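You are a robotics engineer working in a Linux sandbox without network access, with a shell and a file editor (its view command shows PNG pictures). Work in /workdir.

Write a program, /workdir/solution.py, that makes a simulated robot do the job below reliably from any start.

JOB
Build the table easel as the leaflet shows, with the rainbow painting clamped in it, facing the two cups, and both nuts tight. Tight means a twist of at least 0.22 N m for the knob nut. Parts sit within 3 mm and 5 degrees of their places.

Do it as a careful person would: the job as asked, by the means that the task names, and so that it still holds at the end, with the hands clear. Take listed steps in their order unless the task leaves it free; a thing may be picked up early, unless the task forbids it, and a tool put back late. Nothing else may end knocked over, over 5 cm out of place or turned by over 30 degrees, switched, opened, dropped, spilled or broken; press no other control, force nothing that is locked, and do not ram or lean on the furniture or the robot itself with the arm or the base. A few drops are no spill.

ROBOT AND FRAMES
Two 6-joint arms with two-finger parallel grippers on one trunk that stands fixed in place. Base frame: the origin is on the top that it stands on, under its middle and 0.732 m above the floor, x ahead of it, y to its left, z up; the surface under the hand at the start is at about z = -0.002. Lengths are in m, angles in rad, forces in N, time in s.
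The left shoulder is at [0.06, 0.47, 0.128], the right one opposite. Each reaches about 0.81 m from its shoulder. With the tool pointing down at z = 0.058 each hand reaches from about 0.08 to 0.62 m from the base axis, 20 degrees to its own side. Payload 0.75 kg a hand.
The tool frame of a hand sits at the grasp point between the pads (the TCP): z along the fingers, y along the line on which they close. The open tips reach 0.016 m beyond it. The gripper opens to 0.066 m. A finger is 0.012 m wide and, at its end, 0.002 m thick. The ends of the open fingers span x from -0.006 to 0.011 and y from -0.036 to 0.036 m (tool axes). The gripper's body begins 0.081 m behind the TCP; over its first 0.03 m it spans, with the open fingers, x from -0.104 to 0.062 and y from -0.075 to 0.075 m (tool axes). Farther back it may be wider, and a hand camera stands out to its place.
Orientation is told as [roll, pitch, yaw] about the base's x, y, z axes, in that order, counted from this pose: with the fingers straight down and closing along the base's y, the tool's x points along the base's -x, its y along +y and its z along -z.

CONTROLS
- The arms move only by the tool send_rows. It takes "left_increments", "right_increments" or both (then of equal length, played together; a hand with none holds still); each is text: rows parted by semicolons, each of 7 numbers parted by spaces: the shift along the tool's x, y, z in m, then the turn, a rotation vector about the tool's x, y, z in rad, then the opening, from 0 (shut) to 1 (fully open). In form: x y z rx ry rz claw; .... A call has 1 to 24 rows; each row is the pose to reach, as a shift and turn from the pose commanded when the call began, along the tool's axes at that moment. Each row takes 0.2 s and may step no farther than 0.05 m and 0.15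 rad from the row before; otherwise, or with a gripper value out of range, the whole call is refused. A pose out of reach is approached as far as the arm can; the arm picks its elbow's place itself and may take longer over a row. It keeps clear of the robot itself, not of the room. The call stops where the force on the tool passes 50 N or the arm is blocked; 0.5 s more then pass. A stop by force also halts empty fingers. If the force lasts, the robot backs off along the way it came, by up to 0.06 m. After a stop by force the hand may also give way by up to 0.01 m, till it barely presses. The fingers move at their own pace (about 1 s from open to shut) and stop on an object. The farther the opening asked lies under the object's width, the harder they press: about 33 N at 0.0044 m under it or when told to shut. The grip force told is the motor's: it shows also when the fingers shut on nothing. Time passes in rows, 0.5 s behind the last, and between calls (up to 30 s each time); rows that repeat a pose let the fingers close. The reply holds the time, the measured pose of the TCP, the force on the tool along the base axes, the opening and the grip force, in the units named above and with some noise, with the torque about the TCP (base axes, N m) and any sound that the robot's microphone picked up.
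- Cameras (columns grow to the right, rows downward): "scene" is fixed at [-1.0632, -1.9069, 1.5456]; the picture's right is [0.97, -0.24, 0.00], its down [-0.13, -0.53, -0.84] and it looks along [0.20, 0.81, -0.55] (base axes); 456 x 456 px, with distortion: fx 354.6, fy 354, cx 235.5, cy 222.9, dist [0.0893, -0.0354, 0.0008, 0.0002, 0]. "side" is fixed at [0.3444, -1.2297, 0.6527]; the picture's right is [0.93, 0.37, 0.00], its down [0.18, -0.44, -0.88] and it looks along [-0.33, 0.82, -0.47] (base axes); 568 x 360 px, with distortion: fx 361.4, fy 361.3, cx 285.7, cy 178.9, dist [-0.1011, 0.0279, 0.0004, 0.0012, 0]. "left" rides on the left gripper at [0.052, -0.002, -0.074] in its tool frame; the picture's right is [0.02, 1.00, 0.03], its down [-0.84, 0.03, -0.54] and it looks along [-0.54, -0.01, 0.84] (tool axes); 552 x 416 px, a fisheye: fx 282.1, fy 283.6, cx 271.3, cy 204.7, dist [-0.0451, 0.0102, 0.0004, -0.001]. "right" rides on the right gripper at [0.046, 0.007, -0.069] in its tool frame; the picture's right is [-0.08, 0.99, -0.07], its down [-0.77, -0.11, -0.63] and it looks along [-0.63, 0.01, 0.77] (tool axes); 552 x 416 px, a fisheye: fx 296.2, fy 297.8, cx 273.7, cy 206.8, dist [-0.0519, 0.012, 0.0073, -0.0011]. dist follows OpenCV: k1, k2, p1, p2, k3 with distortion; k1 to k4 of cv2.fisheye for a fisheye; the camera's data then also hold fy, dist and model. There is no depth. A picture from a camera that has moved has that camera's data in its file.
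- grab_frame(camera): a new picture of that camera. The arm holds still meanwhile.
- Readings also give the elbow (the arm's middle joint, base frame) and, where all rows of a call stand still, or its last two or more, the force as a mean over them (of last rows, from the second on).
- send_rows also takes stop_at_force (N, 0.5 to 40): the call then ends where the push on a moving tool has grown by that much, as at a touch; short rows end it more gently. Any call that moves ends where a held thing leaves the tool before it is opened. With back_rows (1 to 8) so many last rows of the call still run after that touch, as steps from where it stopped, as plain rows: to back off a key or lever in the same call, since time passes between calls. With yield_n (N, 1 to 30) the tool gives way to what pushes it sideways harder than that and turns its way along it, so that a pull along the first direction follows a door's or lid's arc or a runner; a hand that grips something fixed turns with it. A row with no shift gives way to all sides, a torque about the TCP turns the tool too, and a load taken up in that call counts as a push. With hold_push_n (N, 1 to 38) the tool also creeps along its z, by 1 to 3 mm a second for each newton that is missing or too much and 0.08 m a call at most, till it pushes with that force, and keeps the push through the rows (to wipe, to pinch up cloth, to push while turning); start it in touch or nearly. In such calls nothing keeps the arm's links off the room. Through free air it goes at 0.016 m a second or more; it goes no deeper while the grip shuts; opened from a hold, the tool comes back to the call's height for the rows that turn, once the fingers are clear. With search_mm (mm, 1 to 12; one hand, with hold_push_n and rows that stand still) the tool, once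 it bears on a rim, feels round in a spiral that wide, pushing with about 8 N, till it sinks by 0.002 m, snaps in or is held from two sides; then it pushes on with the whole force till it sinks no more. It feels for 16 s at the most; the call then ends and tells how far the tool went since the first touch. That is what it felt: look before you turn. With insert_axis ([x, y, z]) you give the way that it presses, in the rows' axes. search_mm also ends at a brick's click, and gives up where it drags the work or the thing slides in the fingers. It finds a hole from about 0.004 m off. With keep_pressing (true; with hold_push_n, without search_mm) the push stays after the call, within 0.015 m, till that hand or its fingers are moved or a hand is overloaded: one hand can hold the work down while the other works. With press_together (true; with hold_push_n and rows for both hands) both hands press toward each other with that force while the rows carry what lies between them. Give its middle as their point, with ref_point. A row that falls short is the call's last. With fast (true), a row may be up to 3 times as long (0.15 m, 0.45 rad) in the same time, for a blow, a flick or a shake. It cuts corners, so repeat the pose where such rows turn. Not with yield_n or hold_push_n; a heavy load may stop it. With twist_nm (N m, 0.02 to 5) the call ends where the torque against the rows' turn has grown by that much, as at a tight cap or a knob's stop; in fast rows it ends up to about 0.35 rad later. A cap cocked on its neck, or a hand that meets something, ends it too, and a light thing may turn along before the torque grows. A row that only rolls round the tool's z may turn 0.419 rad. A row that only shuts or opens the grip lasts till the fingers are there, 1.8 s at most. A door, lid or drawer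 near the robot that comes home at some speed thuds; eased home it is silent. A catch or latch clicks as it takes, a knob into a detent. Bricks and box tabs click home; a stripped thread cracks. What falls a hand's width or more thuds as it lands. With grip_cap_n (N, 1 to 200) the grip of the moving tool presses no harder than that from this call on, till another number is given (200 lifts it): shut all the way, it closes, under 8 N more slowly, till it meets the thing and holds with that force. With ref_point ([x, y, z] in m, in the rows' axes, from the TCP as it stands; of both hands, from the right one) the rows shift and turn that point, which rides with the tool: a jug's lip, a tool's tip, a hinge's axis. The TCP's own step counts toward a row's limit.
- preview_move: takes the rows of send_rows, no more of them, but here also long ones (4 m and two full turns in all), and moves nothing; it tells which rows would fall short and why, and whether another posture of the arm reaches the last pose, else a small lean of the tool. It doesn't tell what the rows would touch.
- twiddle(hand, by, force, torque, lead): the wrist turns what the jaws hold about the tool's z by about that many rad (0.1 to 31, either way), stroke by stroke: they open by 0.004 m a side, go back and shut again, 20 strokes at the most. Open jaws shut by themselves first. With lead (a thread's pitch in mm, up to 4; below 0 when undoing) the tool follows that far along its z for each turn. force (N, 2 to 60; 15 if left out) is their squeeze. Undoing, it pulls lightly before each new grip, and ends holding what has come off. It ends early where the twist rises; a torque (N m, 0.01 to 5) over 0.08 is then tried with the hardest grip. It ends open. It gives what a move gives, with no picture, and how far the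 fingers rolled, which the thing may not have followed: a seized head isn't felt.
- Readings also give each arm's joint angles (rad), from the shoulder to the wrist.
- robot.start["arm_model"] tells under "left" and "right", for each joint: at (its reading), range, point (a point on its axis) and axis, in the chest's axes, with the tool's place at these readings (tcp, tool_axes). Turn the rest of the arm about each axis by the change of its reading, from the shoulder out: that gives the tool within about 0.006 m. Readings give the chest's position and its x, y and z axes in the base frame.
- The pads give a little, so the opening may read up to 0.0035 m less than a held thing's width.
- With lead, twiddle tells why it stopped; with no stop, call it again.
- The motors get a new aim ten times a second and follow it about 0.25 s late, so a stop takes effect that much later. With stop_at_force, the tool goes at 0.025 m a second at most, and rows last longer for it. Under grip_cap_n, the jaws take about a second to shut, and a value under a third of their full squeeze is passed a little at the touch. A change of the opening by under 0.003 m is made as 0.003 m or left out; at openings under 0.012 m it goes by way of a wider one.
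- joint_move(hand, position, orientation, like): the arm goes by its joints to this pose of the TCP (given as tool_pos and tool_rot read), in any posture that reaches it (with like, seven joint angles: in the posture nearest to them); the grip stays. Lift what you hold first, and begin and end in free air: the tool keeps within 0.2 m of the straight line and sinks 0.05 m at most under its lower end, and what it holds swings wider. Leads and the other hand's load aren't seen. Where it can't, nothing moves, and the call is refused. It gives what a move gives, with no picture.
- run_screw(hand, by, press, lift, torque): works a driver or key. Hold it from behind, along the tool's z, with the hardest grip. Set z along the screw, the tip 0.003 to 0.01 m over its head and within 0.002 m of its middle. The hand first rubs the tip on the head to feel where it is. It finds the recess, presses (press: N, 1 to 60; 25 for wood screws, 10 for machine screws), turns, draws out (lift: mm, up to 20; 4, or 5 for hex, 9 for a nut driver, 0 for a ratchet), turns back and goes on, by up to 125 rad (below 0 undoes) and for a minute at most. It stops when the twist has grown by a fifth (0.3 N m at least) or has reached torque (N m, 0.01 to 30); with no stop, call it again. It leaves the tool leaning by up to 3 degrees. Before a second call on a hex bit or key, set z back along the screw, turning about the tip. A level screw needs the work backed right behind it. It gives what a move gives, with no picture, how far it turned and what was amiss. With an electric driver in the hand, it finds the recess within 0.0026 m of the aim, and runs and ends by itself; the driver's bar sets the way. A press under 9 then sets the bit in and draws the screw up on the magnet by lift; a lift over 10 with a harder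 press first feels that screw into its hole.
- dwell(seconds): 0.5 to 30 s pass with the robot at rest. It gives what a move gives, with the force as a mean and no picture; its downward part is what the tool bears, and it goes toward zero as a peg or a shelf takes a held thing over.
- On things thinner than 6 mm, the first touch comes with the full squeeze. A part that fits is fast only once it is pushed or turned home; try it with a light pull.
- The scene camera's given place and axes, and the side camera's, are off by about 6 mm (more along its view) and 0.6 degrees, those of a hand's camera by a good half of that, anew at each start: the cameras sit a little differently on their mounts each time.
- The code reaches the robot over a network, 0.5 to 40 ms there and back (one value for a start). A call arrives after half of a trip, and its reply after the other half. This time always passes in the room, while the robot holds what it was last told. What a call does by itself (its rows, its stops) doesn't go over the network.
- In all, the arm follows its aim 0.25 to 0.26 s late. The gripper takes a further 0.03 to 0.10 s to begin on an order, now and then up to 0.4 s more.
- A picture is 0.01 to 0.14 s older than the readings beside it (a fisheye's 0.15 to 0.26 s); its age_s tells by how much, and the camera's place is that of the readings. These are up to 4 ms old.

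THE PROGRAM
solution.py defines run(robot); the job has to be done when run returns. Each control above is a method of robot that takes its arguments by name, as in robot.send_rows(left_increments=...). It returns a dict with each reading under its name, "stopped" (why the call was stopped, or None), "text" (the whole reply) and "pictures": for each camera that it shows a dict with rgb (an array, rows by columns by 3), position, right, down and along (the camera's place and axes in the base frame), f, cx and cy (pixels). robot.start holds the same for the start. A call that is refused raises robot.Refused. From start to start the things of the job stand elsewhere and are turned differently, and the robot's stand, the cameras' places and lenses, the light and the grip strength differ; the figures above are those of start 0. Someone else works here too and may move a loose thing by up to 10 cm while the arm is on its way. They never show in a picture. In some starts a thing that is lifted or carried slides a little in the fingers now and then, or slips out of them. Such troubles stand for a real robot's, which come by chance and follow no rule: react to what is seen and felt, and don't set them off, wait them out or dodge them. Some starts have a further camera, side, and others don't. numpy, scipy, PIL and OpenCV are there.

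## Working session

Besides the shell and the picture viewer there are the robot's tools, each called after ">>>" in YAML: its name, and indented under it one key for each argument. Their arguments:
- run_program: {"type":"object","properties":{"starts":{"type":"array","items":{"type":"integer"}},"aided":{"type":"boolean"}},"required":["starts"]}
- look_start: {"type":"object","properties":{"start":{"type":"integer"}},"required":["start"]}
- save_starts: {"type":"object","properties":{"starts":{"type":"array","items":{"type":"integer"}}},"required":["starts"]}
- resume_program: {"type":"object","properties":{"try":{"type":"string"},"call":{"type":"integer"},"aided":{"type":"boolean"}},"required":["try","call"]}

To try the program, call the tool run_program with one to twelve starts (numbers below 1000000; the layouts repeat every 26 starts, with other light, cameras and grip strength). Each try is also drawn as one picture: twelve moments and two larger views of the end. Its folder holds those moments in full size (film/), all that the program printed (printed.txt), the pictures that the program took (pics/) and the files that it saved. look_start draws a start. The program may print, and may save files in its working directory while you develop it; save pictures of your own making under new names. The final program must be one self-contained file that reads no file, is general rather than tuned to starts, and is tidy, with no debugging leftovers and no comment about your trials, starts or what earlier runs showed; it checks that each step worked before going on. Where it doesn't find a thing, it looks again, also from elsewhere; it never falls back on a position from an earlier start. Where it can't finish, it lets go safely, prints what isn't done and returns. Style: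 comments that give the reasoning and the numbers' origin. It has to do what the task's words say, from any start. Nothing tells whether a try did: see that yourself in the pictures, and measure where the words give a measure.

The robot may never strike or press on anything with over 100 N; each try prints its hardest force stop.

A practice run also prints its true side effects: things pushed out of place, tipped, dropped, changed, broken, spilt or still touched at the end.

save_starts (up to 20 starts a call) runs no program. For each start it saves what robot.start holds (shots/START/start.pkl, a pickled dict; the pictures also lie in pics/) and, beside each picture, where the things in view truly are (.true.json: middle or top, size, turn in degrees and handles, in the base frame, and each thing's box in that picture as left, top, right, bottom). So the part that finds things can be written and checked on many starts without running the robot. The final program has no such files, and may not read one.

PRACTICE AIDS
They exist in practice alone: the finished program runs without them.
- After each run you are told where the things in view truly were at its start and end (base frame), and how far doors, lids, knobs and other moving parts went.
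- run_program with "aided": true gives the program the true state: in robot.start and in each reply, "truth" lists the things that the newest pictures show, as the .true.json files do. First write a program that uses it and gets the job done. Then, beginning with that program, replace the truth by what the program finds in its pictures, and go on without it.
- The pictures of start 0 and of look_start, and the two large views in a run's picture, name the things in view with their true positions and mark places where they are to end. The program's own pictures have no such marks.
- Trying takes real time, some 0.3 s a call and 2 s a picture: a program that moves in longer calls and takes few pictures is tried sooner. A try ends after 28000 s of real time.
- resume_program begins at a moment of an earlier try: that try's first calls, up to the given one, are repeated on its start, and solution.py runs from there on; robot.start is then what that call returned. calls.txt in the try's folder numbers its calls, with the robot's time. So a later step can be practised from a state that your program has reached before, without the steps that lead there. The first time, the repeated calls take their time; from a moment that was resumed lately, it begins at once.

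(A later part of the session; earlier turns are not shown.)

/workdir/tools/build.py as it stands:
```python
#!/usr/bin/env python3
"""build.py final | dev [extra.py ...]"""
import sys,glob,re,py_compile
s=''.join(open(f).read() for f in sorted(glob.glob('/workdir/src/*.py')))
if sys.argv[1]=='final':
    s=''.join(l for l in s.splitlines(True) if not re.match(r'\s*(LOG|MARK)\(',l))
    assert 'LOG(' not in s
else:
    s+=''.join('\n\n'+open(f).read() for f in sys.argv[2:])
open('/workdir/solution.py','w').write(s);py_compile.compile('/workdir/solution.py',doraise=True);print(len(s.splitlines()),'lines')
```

```bash
cd /workdir; python3 tools/build.py final; nproc; free -g; sed -n 1,175p src/j_plan.py
```

```text
2879 lines
2
               total        used        free      shared  buff/cache   available
Mem:               3           0           3           0           0           3
Swap:              0           0           0


# ----------------------------------------------------------------------------
# The kinds of parts: how they lie, where they are held, and where they go
# ----------------------------------------------------------------------------

def ring(count, axis=Z):
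    return [turn(axis * 2 * math.pi * i / count) for i in range(count)]


class Kind:
    """rests: how such a part usually lies, on the bare table or on something.
    odd: its other axes that may be up after a fall.
    alike: turns that leave it the same. guides: its points that have to meet their counterparts, in mm.
    pinches: point, closing axis, width, the side that the fingers come from (or any), and a cost.
    From that side the tips end 7 mm past the point, however the hand leans.
    """

    def __init__(self, name, shape, rests, odd, alike, guides, pinches):
        self.name, self.shape, self.alike, self.guides = name, shape, np.array(alike), np.array(guides) * MM
        self.rests = [Rest(shape, *rest) for rest in rests]
        self.odd = [Rest(shape, up, 0, (1, 2), sum(self.alike[:, :3, :3] @ up @ up > 0.99) % 12) for up in odd]
        low = {tuple(rest.R[2].round() + 0): rest for rest in self.odd + self.rests[::-1] if rest.lift < 35 * MM}
        # The same again, fallen onto something.
        self.propped = [Rest(shape, rest.R[2], 14, (8, 12), rest.turns) for rest in low.values()]
        grasps, up = {}, self.rests[0].R[2]
        # Only turns about the upright axis give further grasps; the others would just tip the fingers.
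        level = [same for same in alike if abs(up @ same[:3, :3] @ up) > 0.99]
        for (point, closing, width, side, cost), same, sign in itertools.product(pinches, level, (1, -1)):
            square = pose(frame(np.roll(closing, 1), np.cross(sign * closing, np.roll(closing, 1))))
            for tool in ring(24, closing) @ square:
                across, _, ahead = -side @ tool[:3, :3]
                if ahead > -0.01:
                    T = same @ moved(tool, (point + side * (7 * ahead + 6 * abs(across) - 7)) * MM)
                    grasps[(T.round(5) + 0.0).tobytes()] = T, width * MM, cost
        self.pads, self.widths, self.costs = [np.array(column) for column in zip(*grasps.values())]

    def grasps(self, size):
        """The tool's pose in the part's axes for each grasp."""
        return scaled(self.pads, size) @ shift(*-PAD)

    def openings(self, size):
        return np.minimum(self.widths * size + 12 * MM, OPEN)


def scaled(T, size):
    T = np.array(T)
    T[..., :3, 3] *= size
    return T


FLAT, SAME, ANY = (0.3, 0.3), ring(1), np.zeros(3)
ENDS_AND_FACES = [a @ b for a in ring(2) for b in ring(2, X)]
MIDDLE, HOLES = [(0, 0, 0)], [(x, 0, 0) for x in POSTS]
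KINDS = {kind.name: kind for kind in (
    Kind("base", BASE, [(Z,)], [], SAME, MIDDLE,
         [((x, y, z), X, 22, Z, cost) for x in (-89.25, 89.25) for y, z, cost in ((54, 13, 0), (-75, 23, 1))]),
    Kind("clamp bar", CLAMP_BAR, [(unit((0, -10, 49)), 0, (1, 2)), (Z, -1, (3, 5))], [-Z, Y, -Y, X, -X], SAME, HOLES,
         [((x, -13, 10.2), Y, 54, Z, abs(x) / 100) for x in (0, -22, 22, -42, 42, -72, 72)]
         + [((x, -13, 2.5), Y, 54, -Z, 1) for x in (-72, 72)]
         + [((x, y, 6), Z, 12, np.sign(y) * Y, 1) for x in (-42, 42) for y in (7, -33)]),
    Kind("ledge", LEDGE, [(Z,)], [-Z, unit((0, -11, -29)), Y, -Y, X, -X], SAME, HOLES,
         [((x, 1.5, 24), Y, 25, Z, abs(x) / 40) for x in (0, -30, 30, -56, 56, -66, 66, -76, 76)]
         + [((x, -13, 6), Y, 54, -Z, 2) for x in (-72, 72)]
         + [((x, y, width / 2), Z, width, np.sign(y) * Y, 2)
            for x in (0, -76, 76) for y, width in ((7, 32), (-35, 21))]),
    Kind("painting", PAINTING, [(Z, 3, (4, 1)), (Y, 2, (3, 4), 2), (unit(3 * Y + Z), 1, (3, 5)), (-Y, 2, (3, 4))],
         [-Z, X, -X], SAME, [(x, 0, -51) for x in POSTS],
         [((x, 0, z), Y, 16, ANY, abs(x) / 100)
          for x in (0, -26, 26, -52, 52) for z in (-40, 0, 40) if z or abs(x) > 50]),
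    Kind("upright", UPRIGHT, [(X, 14, (4, 3)), (X, 2, (4, 3))], [Y], ring(2), MIDDLE,
         [(2 * side + z * Z, closing, width, side, (z - 115) ** 2 / 2000)
          for z in (60, 100, 115, 135, 160, 190) for closing, width, side in ((Y, 14, ANY), (X, 20, Y))]),
    Kind("foot rail", FOOT_RAIL, [(Z, 0, FLAT, 2)], [Y], ENDS_AND_FACES, HOLES,
         [((x, 0, 1.5), Y, 32, Z, x / 60) for x in (0, 30, 56, 66, 76)] + [((0, 4, 0), Z, 16, Y, 0)]),
    Kind("head rail", HEAD_RAIL, [(Z, 0, FLAT, 2)], [Y], ENDS_AND_FACES, HOLES,
         [((x, 0, 3.3), Y, 26, Z, x / 100) for x in (0, 20, 38)] + [((0, 3, 0), Z, 12, Y, 0)]),
    Kind("nut", NUT, [(Z, 0, FLAT, 0)], [-Z, X], ring(12), [(0, 0, -7)],
         [((0, 0, 3), Y, 30, Z, 0), ((0, 0, -2.5), Y, 30, -Z, 1)]),
    Kind("cup", CUP, [(Z, 0, FLAT, 0)], [-Z, X], ring(12), MIDDLE,
         [((0, 0, 22), Y, 36, ANY, 0), ((0, 0, 14), Y, 36, -Z, 1)]),
    # The tips have to pass a peg's axis, but stay above the rails of its cradle, 5 mm below that.
    # Where the hand has to lean across the cradle, it takes the peg by its ends.
    Kind("peg", PEG, [(X, 8, (1.5, 1)), (X, 0, (1, 1))], [Z], ring(24), [(0, 0, 19)],
         [((4.2, 0, -13), Y, 16, X, 0), ((1.8, 0, -2.5), Z, 43, X, 1)]),
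)}
# The painting may also lean either way in the slot of its block.
KINDS["painting"].propped += [Rest(PAINTING, unit(3.5 * Z + side * Y), 3, (4, 8)) for side in (-1, 1)]

# Turned over about these heights (mm), these parts have nearly the same outline.
MIRROR_HEIGHTS = {"painting": 0, "clamp bar": 6, "cup": 15, "upright": SHOULDER / 2}


class Part(Thing):
    tries = 0      # attempts to take it, or to get rid of it, since it was last lifted

    def __init__(self, belief, kind):
        super().__init__(belief, kind.name, kind.shape)
        self.kind, self.seat, self.missed, self.tumbled = kind, None, False, False

    @property
    def rests(self):
        """The ways in which it may lie, going by what is known."""
        ups = self.kind.alike[:, :3, :3] @ self.T[2, :3]
        return [rest for rest in self.kind.odd if self.known and max(ups @ rest.R[2]) > 0.95] or self.kind.rests

    @property
    def needs_both_hands(self):
        return self.name == "painting" and abs(self.T[2, 1]) > 0.7

    def turn_over(self):
        """Take it to be the other way up, in the same place."""
        self.relabel(shift(z=2 * MIRROR_HEIGHTS[self.name] * MM * self.belief.size) @ turn(math.pi * Y))

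    def fall(self):
        """Till it has been seen again, a part that was lost counts as lying right below."""
        self.put(Rest(self.shape, self.T[2, :3]).at(self.body.middle[:2], 0, self.belief.size), spread(20, 20))
        self.tumbled = True


class Seat:
    """A part's place on the base, in mm, and the play that it has there. It goes in along way for depth mm.

    narrows are the stages that it has to pass before it may be let go: how far in each one ends, and how far
    toward the easel's back to aim in it; aft is that aim for the rest of the way.
    hosts are the seats of the parts that its guides meet (without any, that is the base). The uprights stand
    loosely and lean, and each seat goes along with its hosts.
    """

    def __init__(self, base, name, place, depth, narrows, hosts=(), way=-Z, R=None, play=0.6, aft=0, thread=0):
        self.base, self.kind, self.local, self.play = base, KINDS[name], pose(R, np.array(place) * MM), play
        self.length, self.narrows, self.below, self.local_way = depth * MM, np.array(narrows) * MM, hosts, way
        self.aft, self.part, self.checked = aft * MM, None, False
        self.thread, self.strokes = thread * MM, 0       # the most that is left to screw down; it is 0 once tight

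    @property
    def ideal(self):
        return self.base.T @ scaled(self.local, self.base.belief.size)

    @property
    def way(self):
        return self.base.T[:3, :3] @ self.local_way

    @property
    def depth(self):
        return self.length * self.base.belief.size

    def guides(self, T):
        return apply(T, self.kind.guides * self.base.belief.size)

    @property
    def hosts(self):
        return self.below if all(seat.part for seat in self.below) else []

    @property
    def T(self):
        if not self.hosts:
            return self.ideal
        ideal = self.guides(self.ideal)
        real = np.array([apply(host.part.T @ inv(host.ideal), point) for host, point in zip(self.hosts, ideal)])
        return nudged(self.ideal, np.r_[(real - ideal).mean(0), skew(ideal, real - ideal) * Z])

    def jacobian(self):
        J, points = self.base.jacobian(), self.guides(self.ideal)
        if not self.hosts:
            return J
        moves = np.array([twists(shift(*-point))[:3] @ (host.part.jacobian() - J)
                          for host, point in zip(self.hosts, points)])
        return J + twists(shift(*points.mean(0))) @ np.vstack([moves.mean(0), np.outer(Z, skew(points, moves))])

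    def before(self, distance):
        """The part's pose this far short of home."""
        seat = copy.copy(self)
        seat.local = moved(self.local, -distance / self.base.belief.size * self.local_way)
        return seat.T
```

```bash
cd /workdir; cat src/k_look.py
```

```text
# ----------------------------------------------------------------------------
# Moving about and looking
# ----------------------------------------------------------------------------

PAIRS = ("upright", "nut", "cup", "peg")
AT_REST = ((0.1, 0.05), (3, 3))       # mm and degrees by which a part may have moved: hardly, or by a nudge
PARKED = -20       # degrees: turned outward, an arm is out of the other's way
# Inward turn, reach, height, tilt and roll of the first pictures: a near ring and a far one. The hands
# stay as high as they start, and roll so that the fingers don't hide the same things each time.
SURVEY = ([(inward, 0.2, 0.28, -20, roll) for inward, roll in ((-35, 0), (10, 20), (50, -20), (92, 0))]
          + [(inward, 0.33, 0.29, -3, roll) for inward, roll in ((80, 20), (55, -20), (28, 20), (0, -20), (-28, 0))])


class Bench:
    """The robot at its table, and all that it knows of what lies there."""

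    def __init__(self, robot):
        self.belief, self.ground, self.random = Belief(), Ground(), np.random.default_rng(0)
        self.arms = [Arm(robot, self.belief, self.ground, side) for side in ("left", "right")]
        self.arms[1].other, self.arms[0].other = self.arms
        self.parts = [Part(self.belief, kind) for kind in KINDS.values() for _ in range(1 + (kind.name in PAIRS))]
        self.base, self.painting = [part for part in self.parts if part.name in ("base", "painting")]
        self.setbacks = 0       # how often the step in hand has failed
        self.belief.fixed = [Body(shape, shift(*arm.kin.shoulder[:2]))
                             for arm in self.arms for shape in (ARM_PLATE, ARM_COLUMN)]
        self.belief.fixed += [Body(MAST, np.eye(4))]

    def try_to_go(self, arm, posture):
        arm.regain_aim()
        if arm.postures(arm.root @ arm.kin.forward(posture))[1] < -0.03:
            return False
        for margin in (20 * MM, 12 * MM, 5 * MM, 4 * MM, 3 * MM):
            path = Space(arm, self.ground).path(arm.posture, posture, margin, self.random)
            if path:
                arm.trim = np.zeros(6)
                arm.follow(path, 0.7 if arm.load else 1)
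                return True
        return False

    def go(self, arm, posture):
        if not self.try_to_go(arm, posture):
            raise Trouble(f"the {arm.side} arm finds no clear way")

    def park(self, arm):
        if travel(arm.posture, arm.above(PARKED)) > 0.1:
            self.go(arm, arm.above(PARKED))

    def view(self, points, distance, arms=None, **wishes):
        """A picture of these points, taken by the nearer free hand that can get at them; None if neither can."""
        free = arms or [arm for arm in self.arms if not arm.load]
        free = sorted(free, key=lambda arm: norm(points.mean(0) - arm.kin.shoulder))
        for farther, arm in itertools.product((1, 1.3, 1.7, 2.3), free):
            space = Space(arm, self.ground, other_arm=bool(arm.other.load))
            for posture in space.viewpoints(points, farther * distance, self.random, **wishes)[:1]:
                if not arm.other.load:
                    self.park(arm.other)
                if self.try_to_go(arm, posture):
                    if arm.opening < OPEN:
                        arm.grip(OPEN)
                    return arm.picture()
        LOG("no view")
        return None

    def track(self, picture, part, slack=AT_REST):
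        """Fit a part where it is thought to be; failing that, allow for ever more movement (mm, degrees).

        Tells how well it fits, or None if the picture shows too little of it.
        """
        before, best = self.belief.save(), (0, None)
        for i, (mm, degrees) in enumerate(slack):
            part.may_have_moved(mm, degrees)
            fit = Fit(picture, part)
            if i == 0 and (expected := fit.count) < 12:
                return None
            # The least movement that explains the picture is the likeliest. Gloss and shade can spoil the colours.
            quality = fit.quality and (fit.quality * (0.4 + 0.6 * fit.colour_match())
                                       - 0.04 * i - 0.1 * max(0, norm(fit.x) - 4))
            quality *= min(1, fit.count / (0.85 * expected))      # a fit that slinks out of sight proves little
            LOG("  fit", part.name, mm, fit.count, round(quality, 2), round(norm(fit.x), 1), level=2)
            # A hand sees its own load from one side only, and a fit that is little better may be quite wrong.
            if quality > best[0] + 0.1 * (best[0] > 0.55 and picture.arm.load is part):
                fit.accept()
                if all(arm.touches_load() for arm in self.arms if arm.load is part):
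                    best = quality, self.belief.save()
            self.belief.restore(before)
            if quality > 0.8:
                break
        if best[0] > 0.5:
            self.belief.restore(best[1])
        return best[0]

    def review(self, picture, but=()):
        """Fit the parts nearby: they tell where the camera is. A missing one is sought round its place."""
        for part in self.parts:
            shows = part.known and not part.tumbled and prominence(picture, part.body) > 0.5
            if shows and part not in (*but, picture.arm.other.load):
                quality = self.track(picture, part, AT_REST[:1 if part.seat else 2])
                absent = quality is not None and quality < 0.35 and prominence(picture, part.body) > 2
                if absent and part.parent is None:
                    middle = part.body.middle[:2]
                    part.missed = not self.detect(part, [picture], middle - 0.13, middle + 0.13, 0.66)
                    LOG("missing", part.name, round(quality, 2), part.missed, (part.body.middle[:2] - middle) * 1e3)

    def unsettle(self):
        """After the easel has been touched, its parts may be anywhere within their play."""
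        self.base.may_have_moved(1, 0.7)
        for part in self.parts:
            if part.seat and part.parent is part.seat:
                part.seat.expect(max(part.seat.offset()[0], 0) if part.seat.thread or not part.seat.checked else 0)

    def detect(self, part, pictures, low=BENCH[0], high=BENCH[1], least=0.56, charted=None, effort=1):
        """Seek a part with its middle between low and high. Tells how well the best pose fits, or 0 if none does."""
        def candidates(rests, count):
            rim = part.shape.radius
            chart = Chart(pictures[:count], np.maximum(low - rim, BENCH[0]), np.minimum(high + rim, BENCH[1]))
            within, most = ((low <= chart.grid) & (chart.grid <= high)).all(2), effort * (3 + 6 // len(rests))
            return [c for rest in rests for c in chart.candidates(rest, self.belief.size, most, within)]

        if part.tumbled:
            found = candidates(part.kind.rests + part.kind.odd, charted) + candidates(part.kind.propped, 1)
        else:
            found = candidates(part.rests, charted)
        return choose(part, sorted(found, key=lambda c: -c[0]), pictures, least=least)

    def survey(self):
        """Find everything, and learn the arms' errors from seeing the same parts in many postures."""
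        for arm in self.arms:
            self.park(arm)
        pictures = []
        for arm in self.arms:
            for place in SURVEY:
                self.go(arm, arm.above(*place))
                pictures.append(arm.picture())
            learn_camera(arm, pictures[-len(SURVEY):])
        # Till the errors are known the pictures disagree by centimetres, so the base is sought in each alone.
        rest, unlearnt = self.base.kind.rests[0], self.belief.cov.copy()
        candidates = [c for picture in pictures for c in Chart([picture], *BENCH, 6 * MM).candidates(rest, 1, 2)]
        if not choose(self.base, sorted(candidates, key=lambda c: -c[0])[:8], pictures, mm=30):
            raise Trouble("the base is nowhere to be seen")
        # That first step was too large for a linear filter: keep where it led, but learn the certainty anew.
        self.belief.cov = unlearnt
        rest.put(self.base, self.base.T, 30, 8)
        examine(self.base, pictures, 10)
        leaflets = sorted(find_leaflets(pictures), key=lambda leaflet: abs(leaflet.T[1, 3]))
        self.belief.fixed += leaflets + [Body(WALL, leaflet.T) for leaflet in leaflets[:1]]
        for effort, part in itertools.product((1, 4), self.parts):
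            if not part.known:
                self.detect(part, pictures, effort=effort)
        self.ground.update(pictures, self.belief.bodies())
        for arm in self.arms:
            eyes = []
            for _ in range(4):
                picture = self.view(self.base.body.world(BASE.sparse), 0.22, [arm], unlike=eyes)
                if picture:
                    self.review(picture)
                    eyes.append(picture.eye)

    def close_up(self, part, elevation=(45, 85), **wishes):
        picture = self.view(part.body.world(part.shape.sparse), 0.1 + part.shape.radius, elevation=elevation, **wishes)
        if picture:
            self.review(picture, but=[part])
        return picture

    def inspect(self, part):
        """Look at a loose part from close by. If it has fallen, has been moved or was never found, search for it."""
        part.missed, middle, eyes, total = False, part.body.middle[:2], [], 0
        # A part that has fallen on the base hides half its outline, so there several poor sightings will do.
        for _ in range(4 if part is self.base else part.known and not part.tumbled):
            picture, part.tumbled = self.close_up(part, unlike=eyes), False
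            if picture:
                eyes.append(picture.eye)
                # From afar a part's two ends can be mixed up, so other poses get their chance too.
                quality = self.track(picture, part) or 0
                better = self.detect(part, [picture], middle - 0.06, middle + 0.06, max(0.6, quality + 0.02))
                total += quality
                if better or quality > 0.6 or total > 1.4:
                    return
                LOG("lost", part.name, quality)
        self.search(part)

    def search(self, part):
        """Look round where the part was last, then all over the table."""
        places = [np.array([x, y, 0]) for y in np.linspace(-0.56, 0.56, 6) for x in (0.13, 0.35, 0.57)]
        last = part.body.middle * [1, 1, 0]
        places = [last] * 3 * part.known + sorted(places, key=lambda place: norm(place - last))
        part.tumbled, pictures = True, []
        least = 0.56 - 0.05 * min(self.setbacks, 2)      # a dull picture may show it too faintly to convince at once
        for place in places:
            patch = place + 0.1 * np.array([[x, y, 0.2] for x in (-1, 0, 1) for y in (-1, 0, 1)])
            picture = self.view(patch, 0.24, elevation=(50, 88), unlike=[p.eye for p in pictures[:2]])
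            if picture:
                pictures = [picture] + pictures[:2]
                self.review(picture)
                if self.detect(part, pictures, place[:2] - 0.25, place[:2] + 0.25, least) and self.identify(part):
                    return self.ground.update(pictures, self.belief.bodies())
        raise Trouble(f"a {part.name} is nowhere to be seen")

    def identify(self, part):
        """From above, a part looks much the same on several of its sides. Views from lower down tell them apart."""
        pictures, middle = [], part.body.middle[:2]
        for elevation in ((50, 85), (20, 45), (20, 45)):
            pictures += filter(None, [self.close_up(part, elevation, unlike=[picture.eye for picture in pictures])])
        part.tumbled = not self.detect(part, pictures, middle - 0.05, middle + 0.05, 0.58 - 0.01 * self.setbacks, 1)
        if part.name == "cup" and not part.tumbled and len(pictures) > 1 and abs(part.T[2, 2]) > 0.9:
            # Its outline is the same either way up. But seen from low down its mouth is dark, and its bottom shines.
            top, picture = part.body.middle + CUP.middle * self.belief.size, pictures[-1].locate()
            LOG("mouth", picture.tones[0][picture.cell(picture.project(top))])
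            if (picture.tones[0][picture.cell(picture.project(top))] < -0.4) != (part.T[2, 2] > 0):
                part.turn_over()
        LOG("identified", part.name, not part.tumbled, part.body.middle * 1e3, part.T[2, :3], TR(part.name))
        return not part.tumbled
```

```bash
cd /workdir; cat src/l_hand.py
```

```text
# ----------------------------------------------------------------------------
# Taking, setting down and fitting parts
# ----------------------------------------------------------------------------

IN_HAND = ((0.7, 0.7), (5, 8), (8, 30))      # mm and degrees by which a held part may have slid
SWING = 7 * DEG      # near things, the hand turns no farther than this without a new plan
HANG = 7 * MM      # how far over the table the painting hangs when it is stood up
Push = namedtuple("Push", "cost arm hold point face balls radii")


def touches(point, headings, leans, rolls):
    """Poses of the tool with the shut tips at a point, and the hand leaning by so many degrees toward each heading."""
    return np.array([pose(rot((a + math.pi / 2) * Z) @ rot(lean * DEG * X) @ TOOL_DOWN, point) @ roll @ shift(*-TIP)
                     for a in headings for lean in leans for roll in ring(rolls)])


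def ends_mixed_up(picture, upright):
    """An upright's outline hardly tells its ends apart. Does its peg hole show where the other end would have it?"""
    face = np.sign(upright.local(picture.locate().eye)) * UPRIGHT.high * X
    line = upright.world(face + np.outer(SHOULDER - PEG_HOLE + np.arange(-24, 25), MM * Z))
    light = picture.tones[0][picture.cell(picture.project(line[picture.shows(line)]))]
    # The hole is darker than the wood beside it by 0.6 and more, the grain by 0.2 at the most.
    return len(light) > 0 and (ndimage.grey_closing(light, 13) - light).max() > 0.45


class Fitter(Bench):

    def handling(self, part, *custom):
        """After a setback the costs are shaken up, so that the same thing isn't tried again and again."""
        handling = Handling(part, self.arms, self.ground, *custom)
        handling.holding += self.random.uniform(0, 0.5 * min(self.setbacks, 4), handling.holding.shape)
        return handling

    def reach(self, arm, part, hold, opening, out, beyond=0.0, push=4 * MM):
        """Bring the tool to a pose on a part, looking twice more on the way in. Tells how far short it stopped."""
        if arm.other.release is None:
            self.park(arm.other)
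        arm.grip(opening)
        self.go(arm, arm.postures(moved(part.T @ hold, STANDOFF * out))[0])
        for _ in range(2):
            picture = arm.picture()
            self.review(picture, but=[part])
            quality = self.track(picture, part, AT_REST[:1 if part.seat else 2])
            if quality is not None and quality < 0.4 and not part.seat:
                raise Trouble(f"the {part.name} is no longer where it was")
            start = moved(part.T @ hold, STANDOFF * out)
            if max(arm.miss(start, [PAD], out)) > 2 * MM:
                arm.settle(start, -out, [PAD], 1 * MM)
        arm.release = opening
        return STANDOFF - arm.glide(start, -out, STANDOFF + beyond, 8 * MM, push)

    def pinch(self, part, arm, grasp):
        size = self.belief.size
        hold = part.kind.grasps(size)[grasp]
        LOG("take", arm.side, part.name, part.kind.pads[grasp][:3, 3] * 1e3, hold[:3, 2], hold[:3, 0])
        short = self.reach(arm, part, hold, part.kind.openings(size)[grasp], withdrawal(part.T @ hold),
                           push=(8 if part is self.base else 4) * MM)
        if short > 2 * MM:
            arm.wish = arm.posture      # a finger has come down on a board
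        if short < 7 * MM:      # the tips still reach the point to be held
            arm.shut()
        LOG("gone", gap(part.T @ hold, arm.T) * 1e3, "width", round(arm.width * 1e3, 1))
        # The pads give by up to 3.5 mm.
        if not -4.5 * MM < arm.width - part.kind.widths[grasp] * size < 1 * MM:
            raise Trouble(f"the fingers didn't close on the {part.name}")

    def take(self, part, arm, grasp):
        """Pinch a part and count it as the hand's load. Closing centres it between the pads and squares it to them."""
        self.pinch(part, arm, grasp)
        pad = scaled(part.kind.pads[grasp], self.belief.size)
        actual = pad @ small(gap(np.eye(4), inv(part.T @ pad) @ arm.T @ shift(*PAD)) * [1, 0, 1, 0, 1, 0])
        part.put(arm.T @ shift(*PAD) @ inv(actual), spread((1.5, 0.3, 1.5), (1.5, 2, 1), actual), arm)
        arm.load = part

    def pick_up(self, handling, costs):
        """Lift a part off the table by the cheapest grasp. Tells the arm."""
        arm, grasp = handling.best(costs)
        try:
            self.take(handling.part, arm, grasp)
        except Trouble:
            handling.part.tumbled = True      # it may lie otherwise than it seemed
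            raise
        arm.straight(moved(arm.T, 1.5 * STANDOFF * Z))
        self.check_hold(arm)
        arm.load.tries = 0
        return arm

    def check_hold(self, arm, picture=None):
        """See how the load sits in the fingers. Only the hand's own camera can follow a long slide."""
        picture = picture or arm.picture()
        self.review(picture, but=[arm.load])
        if picture.arm is arm:
            if arm.load.name == "upright" and ends_mixed_up(picture, arm.load.body):
                LOG("ENDS mixed up")
                arm.load.turn_over()
                arm.load.may_have_moved(8, 1)
            self.track(picture, arm.load, IN_HAND)
        elif (self.track(picture, arm.load, IN_HAND[:2]) or 0) < 0.5:
            self.check_hold(arm)

    def let_go(self, arm):
        """Open the hand and draw it back."""
        opening, arm.load, arm.release = arm.release, None, None
        arm.wish = arm.posture      # take the push off first, or the hand would spring forward
        arm.grip(opening)
        arm.straight(moved(arm.T, STANDOFF * withdrawal(arm.T)), 0.2)

    def draw_off(self, arm, away):
        """Take the shut tips off a part. They open a little, so that it can't stay caught between them."""
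        arm.straight(moved(arm.T, 8 * MM * away), 0.1)
        arm.release = 12 * MM
        self.let_go(arm)

    def set_down(self, arm, T, give=np.eye(4)):
        """Set the load down at T. give is how far the fingers are to have turned or slid on it by then."""
        part = arm.load
        lowest = apply(T @ inv(part.value) @ give @ part.value, part.shape.corners * self.belief.size)[:, 2].min()
        touching = moved(T, max(-lowest, 0) * Z)
        self.go(arm, arm.postures(moved(touching, 1.5 * STANDOFF * Z) @ inv(part.value) @ give)[0])
        self.check_hold(arm)
        start = moved(touching, 10 * MM * Z) @ inv(part.value) @ give
        if norm(gap(arm.T, start)[3:]) > SWING:
            raise Trouble(f"the {part.name} has turned in the fingers")
        arm.settle(start, -Z, [PAD], 2 * MM)
        arm.glide(start, -Z, 11 * MM + abs(lowest), 4 * MM, push=3 * MM)
        Rest(part.shape, T[2, :3]).put(part, T, 3, 3)
        self.let_go(arm)

    def put_aside(self, arm):
        """Set down what the hand holds, however it holds it."""
        arm.shut()
        self.check_hold(arm)
        # It may have swung or slid so that it can't be laid flat. Then the table turns it back, or it drops a little.
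        self.lay(arm, np.outer([0, -6, 6], self.setbacks * DEG * Y), 3 * MM * self.setbacks)

    def tip_over(self, arm):
        """Let the load fall onto another side: past 27 degrees, a rail no longer stands on its narrow one."""
        part = arm.load
        self.lay(arm, np.outer([-45, 45], DEG * X), 18 * MM)
        part.tumbled = True

    def lay(self, arm, turns, short):
        """Set the load down on a free spot, with the hand tilted by one of these turns and that much farther back."""
        self.park(arm.other)
        part, pad = arm.load, shift(*PAD)
        gives = [pad @ turn(by) @ shift(z=-short) @ inv(pad) for by in turns]
        holds = part.kind.alike[:, None] @ inv(part.value) @ gives
        handling = self.handling(part, holds.reshape(-1, 4, 4), arm.release)
        handling.holding[:] = np.inf
        handling.holding[self.arms.index(arm)] = np.tile(2 * turns.any(1), len(holds))
        spot, costs = handling.stopover(self.random)
        same, give = divmod(handling.best(costs)[1], len(gives))
        self.set_down(arm, spot @ part.kind.alike[same], gives[give])

    def lower(self, arm):
        """The last resort for a load that can't be brought to a free spot: straight down, as far as it will go."""
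        arm.load.fall()
        arm.load = None
        arm.regain_aim()
        arm.glide(arm.T, -Z, arm.T[2, 3], 8 * MM)

    def ways_out(self, part):
        """Slides toward more room and easier reach (0.35 m from a shoulder), best first: the ends of three legs.

        A part that is propped up first goes a little away from what is near, or it would pull its prop along.
        """
        def outside(cells):
            return (sides[:, :2] @ cells.T + sides[:, 2:]).max(0)

        def reaches_in(cells):
            """How far these cells reach into the part's outline along each route, 1 being its middle."""
            gaps = np.array([[outside(cells - by).min(initial=0.03) for by in row] for row in slides.grid])
            return slides.read(gaps, routes) / outside(body.middle[None, :2])

        body, ground, slides = part.body, self.ground, Chart([], (-0.25,) * 2, (0.25,) * 2, 5 * MM)
        sides, grid = ConvexHull(body.world(part.shape.corners)[:, :2]).equations, ground.chart.grid
        away = outside(grid.reshape(-1, 2)).reshape(ground.clutter.shape)
        clutter = ground.clutter + (away < 10 * MM)      # its own shadow shows as clutter
        taken = grid[(ground.gaps(clutter, self.belief.bodies(but=[part])) <= 0) & (away < 0.3)]
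        fixed = grid[(ground.gaps(clutter + 1, self.belief.fixed) <= 0) & (away < 0.3)]
        propped = abs(part.T[2, :3]).max() < math.cos(2 * DEG)
        off = propped * 25 * MM * unit((body.middle[:2] - taken[outside(taken) < 30 * MM]).sum(0))
        bend, end = self.random.normal(0, 0.05, (50000, 2)), self.random.uniform(-0.22, 0.22, (50000, 2))
        routes = np.r_[np.linspace(off, bend, 15), np.linspace(bend, end, 25)]
        # A board that reaches in by up to 0.6 is only nudged aside. The leaflet shouldn't be touched at all.
        into, into_fixed = reaches_in(taken), reaches_in(fixed)
        nudge, shove, knock = [np.maximum(depth.max(0) - np.maximum(depth[0], least), 0)
                               for depth, least in ((into, -0.1), (into, 0.6), (into_fixed, 0))]
        out = cdist(body.middle[:2] + end, [arm.kin.shoulder[:2] for arm in self.arms])
        out = out.max(1) if part.needs_both_hands else out.min(1)
        length = np.hypot(*(bend - off).T) + np.hypot(*(end - bend).T)
        astray = off_the_middle(body.middle[:2] + np.array([0 * end, bend, end]))
        order = np.argsort(0.15 * nudge + shove + 2 * knock + 0.1 * into[-1] + abs(out - 0.35) + 0.3 * length
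                           + 2 * astray[-1].sum(1) + (np.hypot(*end.T) < 40 * MM))
        order = order[(astray <= astray[0]).all((0, 2))[order]]
        while len(order):
            yield np.c_[[off, bend[order[0]], end[order[0]]], np.zeros(3)]
            order = order[np.hypot(*(end[order] - end[order[0]]).T) > 25 * MM]

    def drag(self, part):
        """Slide a part that no hand can take where it lies, under the shut fingertips."""
        body, ways = part.body, list(self.ways_out(part))[:40]
        level = Rest(part.shape, np.sign(part.T[2, 1]) * Y)
        yaw = heading(part.T[:3, :3] @ level.R[0])
        ends = [level.at(body.middle[:2] + legs[-1, :2], yaw, self.belief.size) for legs in ways]
        useful = (legs for legs, T in zip(ways, ends)
                  if not part.needs_both_hands or len(self.ways_to_raise(part, T)) > 20)
        legs = next(useful, ways[0])
        plumb = body.middle * [1, 1, 0] + np.outer(np.arange(0, 0.2, 0.5 * MM), Z)
        top = plumb[body.distance(plumb) < 0][-1]
        tools = inv(part.T) @ touches(top + 8 * MM * Z, np.arange(12) * math.pi / 6, (10, 28, 42, 52), 4)
        handling = self.handling(part, tools)
        costs = handling.at([moved(part.T, by) for by in (0 * Z, *legs)], [0 * Z]).max(0) + handling.slant([part.T])[0]
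        arm, k = handling.best(costs + handling.holding)
        LOG("drag", arm.side, part.name, legs.ravel() * 1e3, (part.T @ tools[k])[:3, 2])
        self.reach(arm, part, tools[k], 0.0, Z, 14 * MM)
        part.put(moved(part.T, legs[-1]), spread(6, 10))
        part.tumbled = True
        for T in [moved(arm.sent, by) for by in legs]:
            arm.straight(T, 0.2)
        self.draw_off(arm, Z)

    def ways_to_push(self, part, poses, face, point):
        """The cheapest ways to keep the shut tips on a point of a part's face while it goes through these poses."""
        T, askew = poses[0], np.array([-42, -28, -12, 12, 28, 42]) * DEG      # askew, only a corner of the tips touches
        before = point + 7 * MM * face
        path = np.array([apply(T, before + STANDOFF * face)] + [apply(stage, before) for stage in poses[::2]])
        tools = touches(path[1], heading(T[:3, :3] @ face) + askew, (37, 41, 45, 49), 4)
        tools = np.array([shift(*by) @ tools for by in path - path[1]])
        first, last = self.handling(part, inv(T) @ tools[1]), self.handling(part, inv(poses[-1]) @ tools[-1])
        costs = first.at([moved(T, by) for by in path - path[1]], [0 * Z]).max(0) + first.holding + last.holding
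        # With their edge level, the tips touch where they are aimed.
        costs += np.repeat(askew ** 2, 16) + abs(tools[1, :, 2, 0])
        costs += 2 * (self.ground.chart.read(self.ground.clutter, path[:2]) < 5 * MM).mean()
        costs[np.array([arm.kin.elbow_room(tools[0]) < 0 for arm in self.arms])] = np.inf
        return [Push(costs[a, k], arm, first.grasps[k], point, face, *arm.balls(arm.postures(tools[:, k])[0], 0))
                for a, arm in enumerate(self.arms) for k in np.argsort(costs[a])[:12] if np.isfinite(costs[a, k])]

    def ways_to_raise(self, part, T):
        """The ways to tip a painting that lies at T onto an edge, best first: its poses, and the two hands' pushes."""
        half, up = PAINTING.high * self.belief.size, np.sign(T[2, 1]) * Y
        ways = []
        for end in (X, -X, Z, -Z) if T[2, :3] @ up > math.cos(8 * DEG) else ():
            pivot, side = shift(*-half * (end + up)), np.cross(end, up)
            poses = np.array([moved(T @ pivot @ turn(t * math.pi / 2 * side) @ inv(pivot), t * HANG * Z)
                              for t in np.linspace(0, 1, 13)])
            swept = np.array([Body(PAINTING, stage, self.belief.size).world(PAINTING.sparse) for stage in poses[4:]])
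            if min(body.distance(swept).min() for body in self.belief.bodies(but=[part])) < 4 * MM:
                continue
            sides = [self.ways_to_push(part, poses, face, half * (face + end) - 14 * MM * end)
                     for face in (side, -side)]
            for one, two in itertools.product(*sides):
                apart = ((cdist(a, b) - one.radii[:, None] - two.radii).min() for a, b in zip(one.balls, two.balls))
                if one.arm is not two.arm and min(apart) > 8 * MM:
                    ways.append((poses, one, two))
        return sorted(ways, key=lambda way: way[1].cost + way[2].cost)

    def stand_up(self, part, poses, *pushes):
        """Stand a lying painting on an edge. It is wider than a hand opens, so both lift it between their shut tips.

        Held near one end, it swings down. As the squeeze fades it comes to hang plumb, and then slides to the table.
        """
        def squeeze(stages, forces):
            rows = {}
            for _, arm, _, point, face, *_ in pushes:
                path = [moved(arm.sent, apply(T, point + 2.5 * MM * face) - apply(arm.sent, TIP)) for T in stages]
                rows.update(arm.pressing(path, -np.outer(forces, part.T[:3, :3] @ face)))
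            arm.call("send_rows", **rows)
            LOG("  tip", *[(gap(push.arm.sent, push.arm.T)[:3] * 1e3).round() for push in pushes], TR('paint'))

        poses = inv(part.T) @ poses
        for push in pushes:
            LOG("stand up", push.arm.side, push.face, (part.T @ push.hold)[:3, 2:].T.ravel())
            self.reach(push.arm, part, push.hold, 0.0, part.T[:3, :3] @ push.face, 4.5 * MM)
        lying, *rising, hanging = part.T @ poses
        part.put(moved(hanging, -HANG * Z), spread(6, 6))
        part.tumbled = True
        squeeze([lying] * 4 + rising + [hanging], [1.5, 3] + [4] * (len(rising) + 3))      # N: some times its weight
        for _ in range(2):
            for arm in self.arms:      # make up for the arms' sag
                arm.trim = arm.trim + arm.postures(moved(arm.T, 0.8 * gap(arm.T, arm.sent)[2] * Z))[0] - arm.posture
            squeeze([hanging] * 2, [4] * 2)
        squeeze([hanging] * 24, np.linspace(4, -4, 24))
        for push in pushes:
            self.draw_off(push.arm, part.T[:3, :3] @ push.face)

    def rearrange(self, part):
        """Do something about a part that no hand can take as it lies."""
        ways = self.ways_to_raise(part, part.T) if part.needs_both_hands else []
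        if ways:
            self.stand_up(part, *ways[0])
        else:
            self.drag(part)

    def fetch(self, seats):
        """Take up the part, with the grasp, that suits one of these seats best. Tells the arm and the seat."""
        kind = seats[0].kind
        loose = [part for part in self.parts if part.kind is kind and not part.seat]
        if not any(part.known for part in loose):
            self.search(loose[0])
        # Of two alike parts, the one farther in goes first, and to the seat that is farther from the other one.
        known = sorted((part for part in loose if part.known), key=lambda part: abs(part.T[1, 3]))
        part = known[self.setbacks // 2 % len(known)]
        seat = max(seats, key=lambda seat: sum(norm(gap(seat.T, other.T)[:3]) for other in known if other is not part))
        for _ in range(6):
            self.inspect(part)
            handling = self.handling(part)
            here = handling.on_table(part.T) + handling.holding
            finish = handling.in_seat(seat).min(0)
            spot, by_table = handling.stopover(self.random, here, finish)
            LOG("fetch", part.name, "direct", (here + finish).min(), "by table", by_table.min(), "here", here.min(), "finish", finish.min())
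            part.tries += 1
            if part.tries % 5 == 0 and part.body.world(part.shape.corners)[:, 2].min() < 3 * MM:
                self.drag(part)      # something unseen is in the way there
            elif (here + finish).min() < by_table.min():
                return self.pick_up(handling, here + finish), seat
            elif np.isfinite(by_table.min()) or not np.isfinite(finish.min()):
                self.set_down(self.pick_up(handling, by_table), spot)
            elif np.isfinite(here.min()) and part.rests != kind.rests:
                self.tip_over(self.pick_up(handling, here))
            else:
                self.rearrange(part)
        raise Trouble(f"no grasp of the {part.name} suits its place")

    def doubt(self, part, seat):
        """How unsure it is, across the way in, where a held part's guides are against what they are to meet."""
        across, doubts = np.eye(3) - np.outer(seat.way, seat.way), []
        for point, host in zip(seat.guides(seat.before(seat.depth)), [host.part for host in seat.hosts] or [self.base]):
            A = across @ twists(shift(*-point))[:3] @ (part.jacobian() - host.jacobian())
            doubts.append(math.sqrt(np.trace(A @ self.belief.cov @ A.T)))
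        return max(doubts)

    def watch(self, arm, seat, eyes):
        """Have the other hand look at the held part and its seat together: then the arms' errors drop out."""
        mouth = seat.guides(seat.before(seat.depth))
        points = (mouth[:, None] + 14 * MM * np.vstack([np.eye(3), -np.eye(3)])).reshape(-1, 3)
        distance = 0.11 + norm(mouth[-1] - mouth[0]) / 3
        picture = self.view(points, distance, elevation=(5, 70), unlike=eyes[-2:]) or arm.picture()
        eyes.append(picture.eye)
        self.check_hold(arm, picture)

    def carry(self, arm, seat):
        """Bring the held part before its seat, in that one of its alike poses which suits the arm best."""
        part, space = arm.load, Space(arm, self.ground, but=[arm.load], other_arm=False)
        stages = np.array([seat.before(back) for back in np.linspace(0, seat.depth + STANDOFF, 6)])
        postures, margin = arm.postures(stages[:, None] @ part.kind.alike @ inv(part.value))
        # The balls that stand for the hand are up to 2 mm stouter than it is.
        gaps = np.min([space.clearance(stage, arm.release, reaching_in=True) for stage in postures], 0) + 2 * MM
        costs = strain(margin.min(0) + 0.03) + np.where(gaps > 0, 2 * MM / (abs(gaps) + 0.2 * MM), np.inf)
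        if not np.isfinite(costs.min()):
            raise Trouble(f"as it is held now, the {part.name} can't be put in")
        part.relabel(inv(part.kind.alike[costs.argmin()]))
        self.go(arm, postures[-1, costs.argmin()])

    def check_face(self, arm):
        """Some parts show only from the front which way up they are. So the other hand has a look from there."""
        part, front = arm.load, -arm.load.T[:3, 1]
        picture = self.close_up(part, (-5, 20), side=front) or self.close_up(part, (20, 50), side=front)
        if not picture:
            raise Trouble(f"no hand finds a place to look at the {part.name}'s front from")
        quality, fitted = self.track(picture, part, IN_HAND) or 0, self.belief.save()
        part.turn_over()
        if (self.track(picture, part, IN_HAND) or 0) > quality + 0.05:
            raise Trouble(f"the {part.name} is upside down")
        self.belief.restore(fitted)

    def fit(self, arm, seat):
        """Carry the held part to its seat and put it in."""
        part = arm.load
        try:
            self.carry(arm, seat)
            self.insert(arm, seat)
        except Trouble:
            if part.tumbled and norm(gap(part.T, seat.T)[:2]) < 60 * MM:      # lost there, it may have fallen in
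                seat.receive(part)
                seat.expect(0)
            raise

    def insert(self, arm, seat):
        """Put the held part into its seat. Where it meets an edge on the way, back off and look again."""
        def tool(back, aside=0.0):
            return moved(seat.before(back), aside * self.base.T[:3, 1]) @ inv(part.value)

        part, eyes, run_up = arm.load, [], 5 * MM
        if part.name in ("painting", "clamp bar"):
            self.check_face(arm)
        for _ in range(6):
            self.check_hold(arm)
            for look in range(5):
                guides = seat.guides(part.value)
                across, along = arm.miss(tool(seat.depth + run_up), guides, seat.way)
                LOG("insert miss", round(across * 1e3, 1), round(along * 1e3, 1), "doubt", round(self.doubt(part, seat) * 1e3, 2))
                if self.base.missed:
                    self.inspect(self.base)
                    across = np.inf
                if across > 15 * MM or norm(gap(arm.T, tool(seat.depth))[3:]) > SWING:
                    self.park(arm.other)
                    self.carry(arm, seat)
                    guides = seat.guides(part.value)
                if across > 0.7 * MM or along > 3 * MM:
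                    arm.settle(tool(seat.depth + run_up), seat.way, guides, (0.5 if look else 1.5) * MM)
                if look and across < 3 * MM and self.doubt(part, seat) < (0.4 + 0.15 * look) * MM:
                    break
                self.watch(arm, seat, eyes)
            for end, aside in seat.narrows * self.belief.size:
                gone = arm.glide(tool(seat.depth, aside), seat.way, end, 3 * MM, push=6 * MM)
                LOG("entered", round(gone * 1e3, 1), "of", round(end * 1e3, 1))
                if gone < end - 1 * MM:
                    break
            else:
                seat.receive(part)
                arm.glide(tool(0, seat.aft), seat.way, 1 * MM, 8 * MM)
                LOG("short", np.array(seat.offset()) * 1e3)
                return self.leave(arm)
            LOG("blocked at", gap(seat.before(seat.depth), part.T) * 1e3, DEV['reply'][arm.side + '_contact_force'], arm.other.picture() and '')
            arm.straight(tool(seat.depth + run_up), 0.1)
            self.unsettle()
        raise Trouble(f"the {part.name} doesn't go in")

    def leave(self, arm):
        """Let go of a part that has gone in."""
        arm.load.seat.expect(max(arm.load.seat.offset()[0], 0))
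        self.unsettle()
        self.let_go(arm)

    def press(self, seat):
        """With the shut fingertips, push a peg home, or the painting along its groove to the middle."""
        part, off = seat.part, (inv(seat.part.T) @ seat.T)[:3, 3]
        if part.name == "peg":
            way, point, far = Z, PEG.low * Z, off[2] + 2.5 * MM      # that much more as the upright yields
        else:
            way = np.sign(off[0]) * X
            point, far = PAINTING.low * way, abs(off[0]) - 1.7 * MM      # leaning, the tips touch that much early
        face = pose(frame(way, Y), point * self.belief.size - 3 * MM * way)
        tools = np.array([face @ turn(a * Z) @ turn(lean * DEG * X) @ roll @ shift(*-TIP)
                          for a in np.arange(16) * math.pi / 8 for lean in (20, 35, 50) for roll in ring(2)])
        handling, way = self.handling(part, tools), part.T[:3, :3] @ way
        arm, k = handling.best(handling.at([part.T], [-STANDOFF * way])[0] + handling.holding)
        LOG("press", part.name, arm.side, tools[k][:3, 2], round(far * 1e3, 1))
        self.reach(arm, part, tools[k], 0.0, -way, 3 * MM + far, push=7 * MM)
        arm.straight(moved(arm.T, -6 * MM * way), 0.1)
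        self.let_go(arm)
        seat.expect(0)
        self.unsettle()
```

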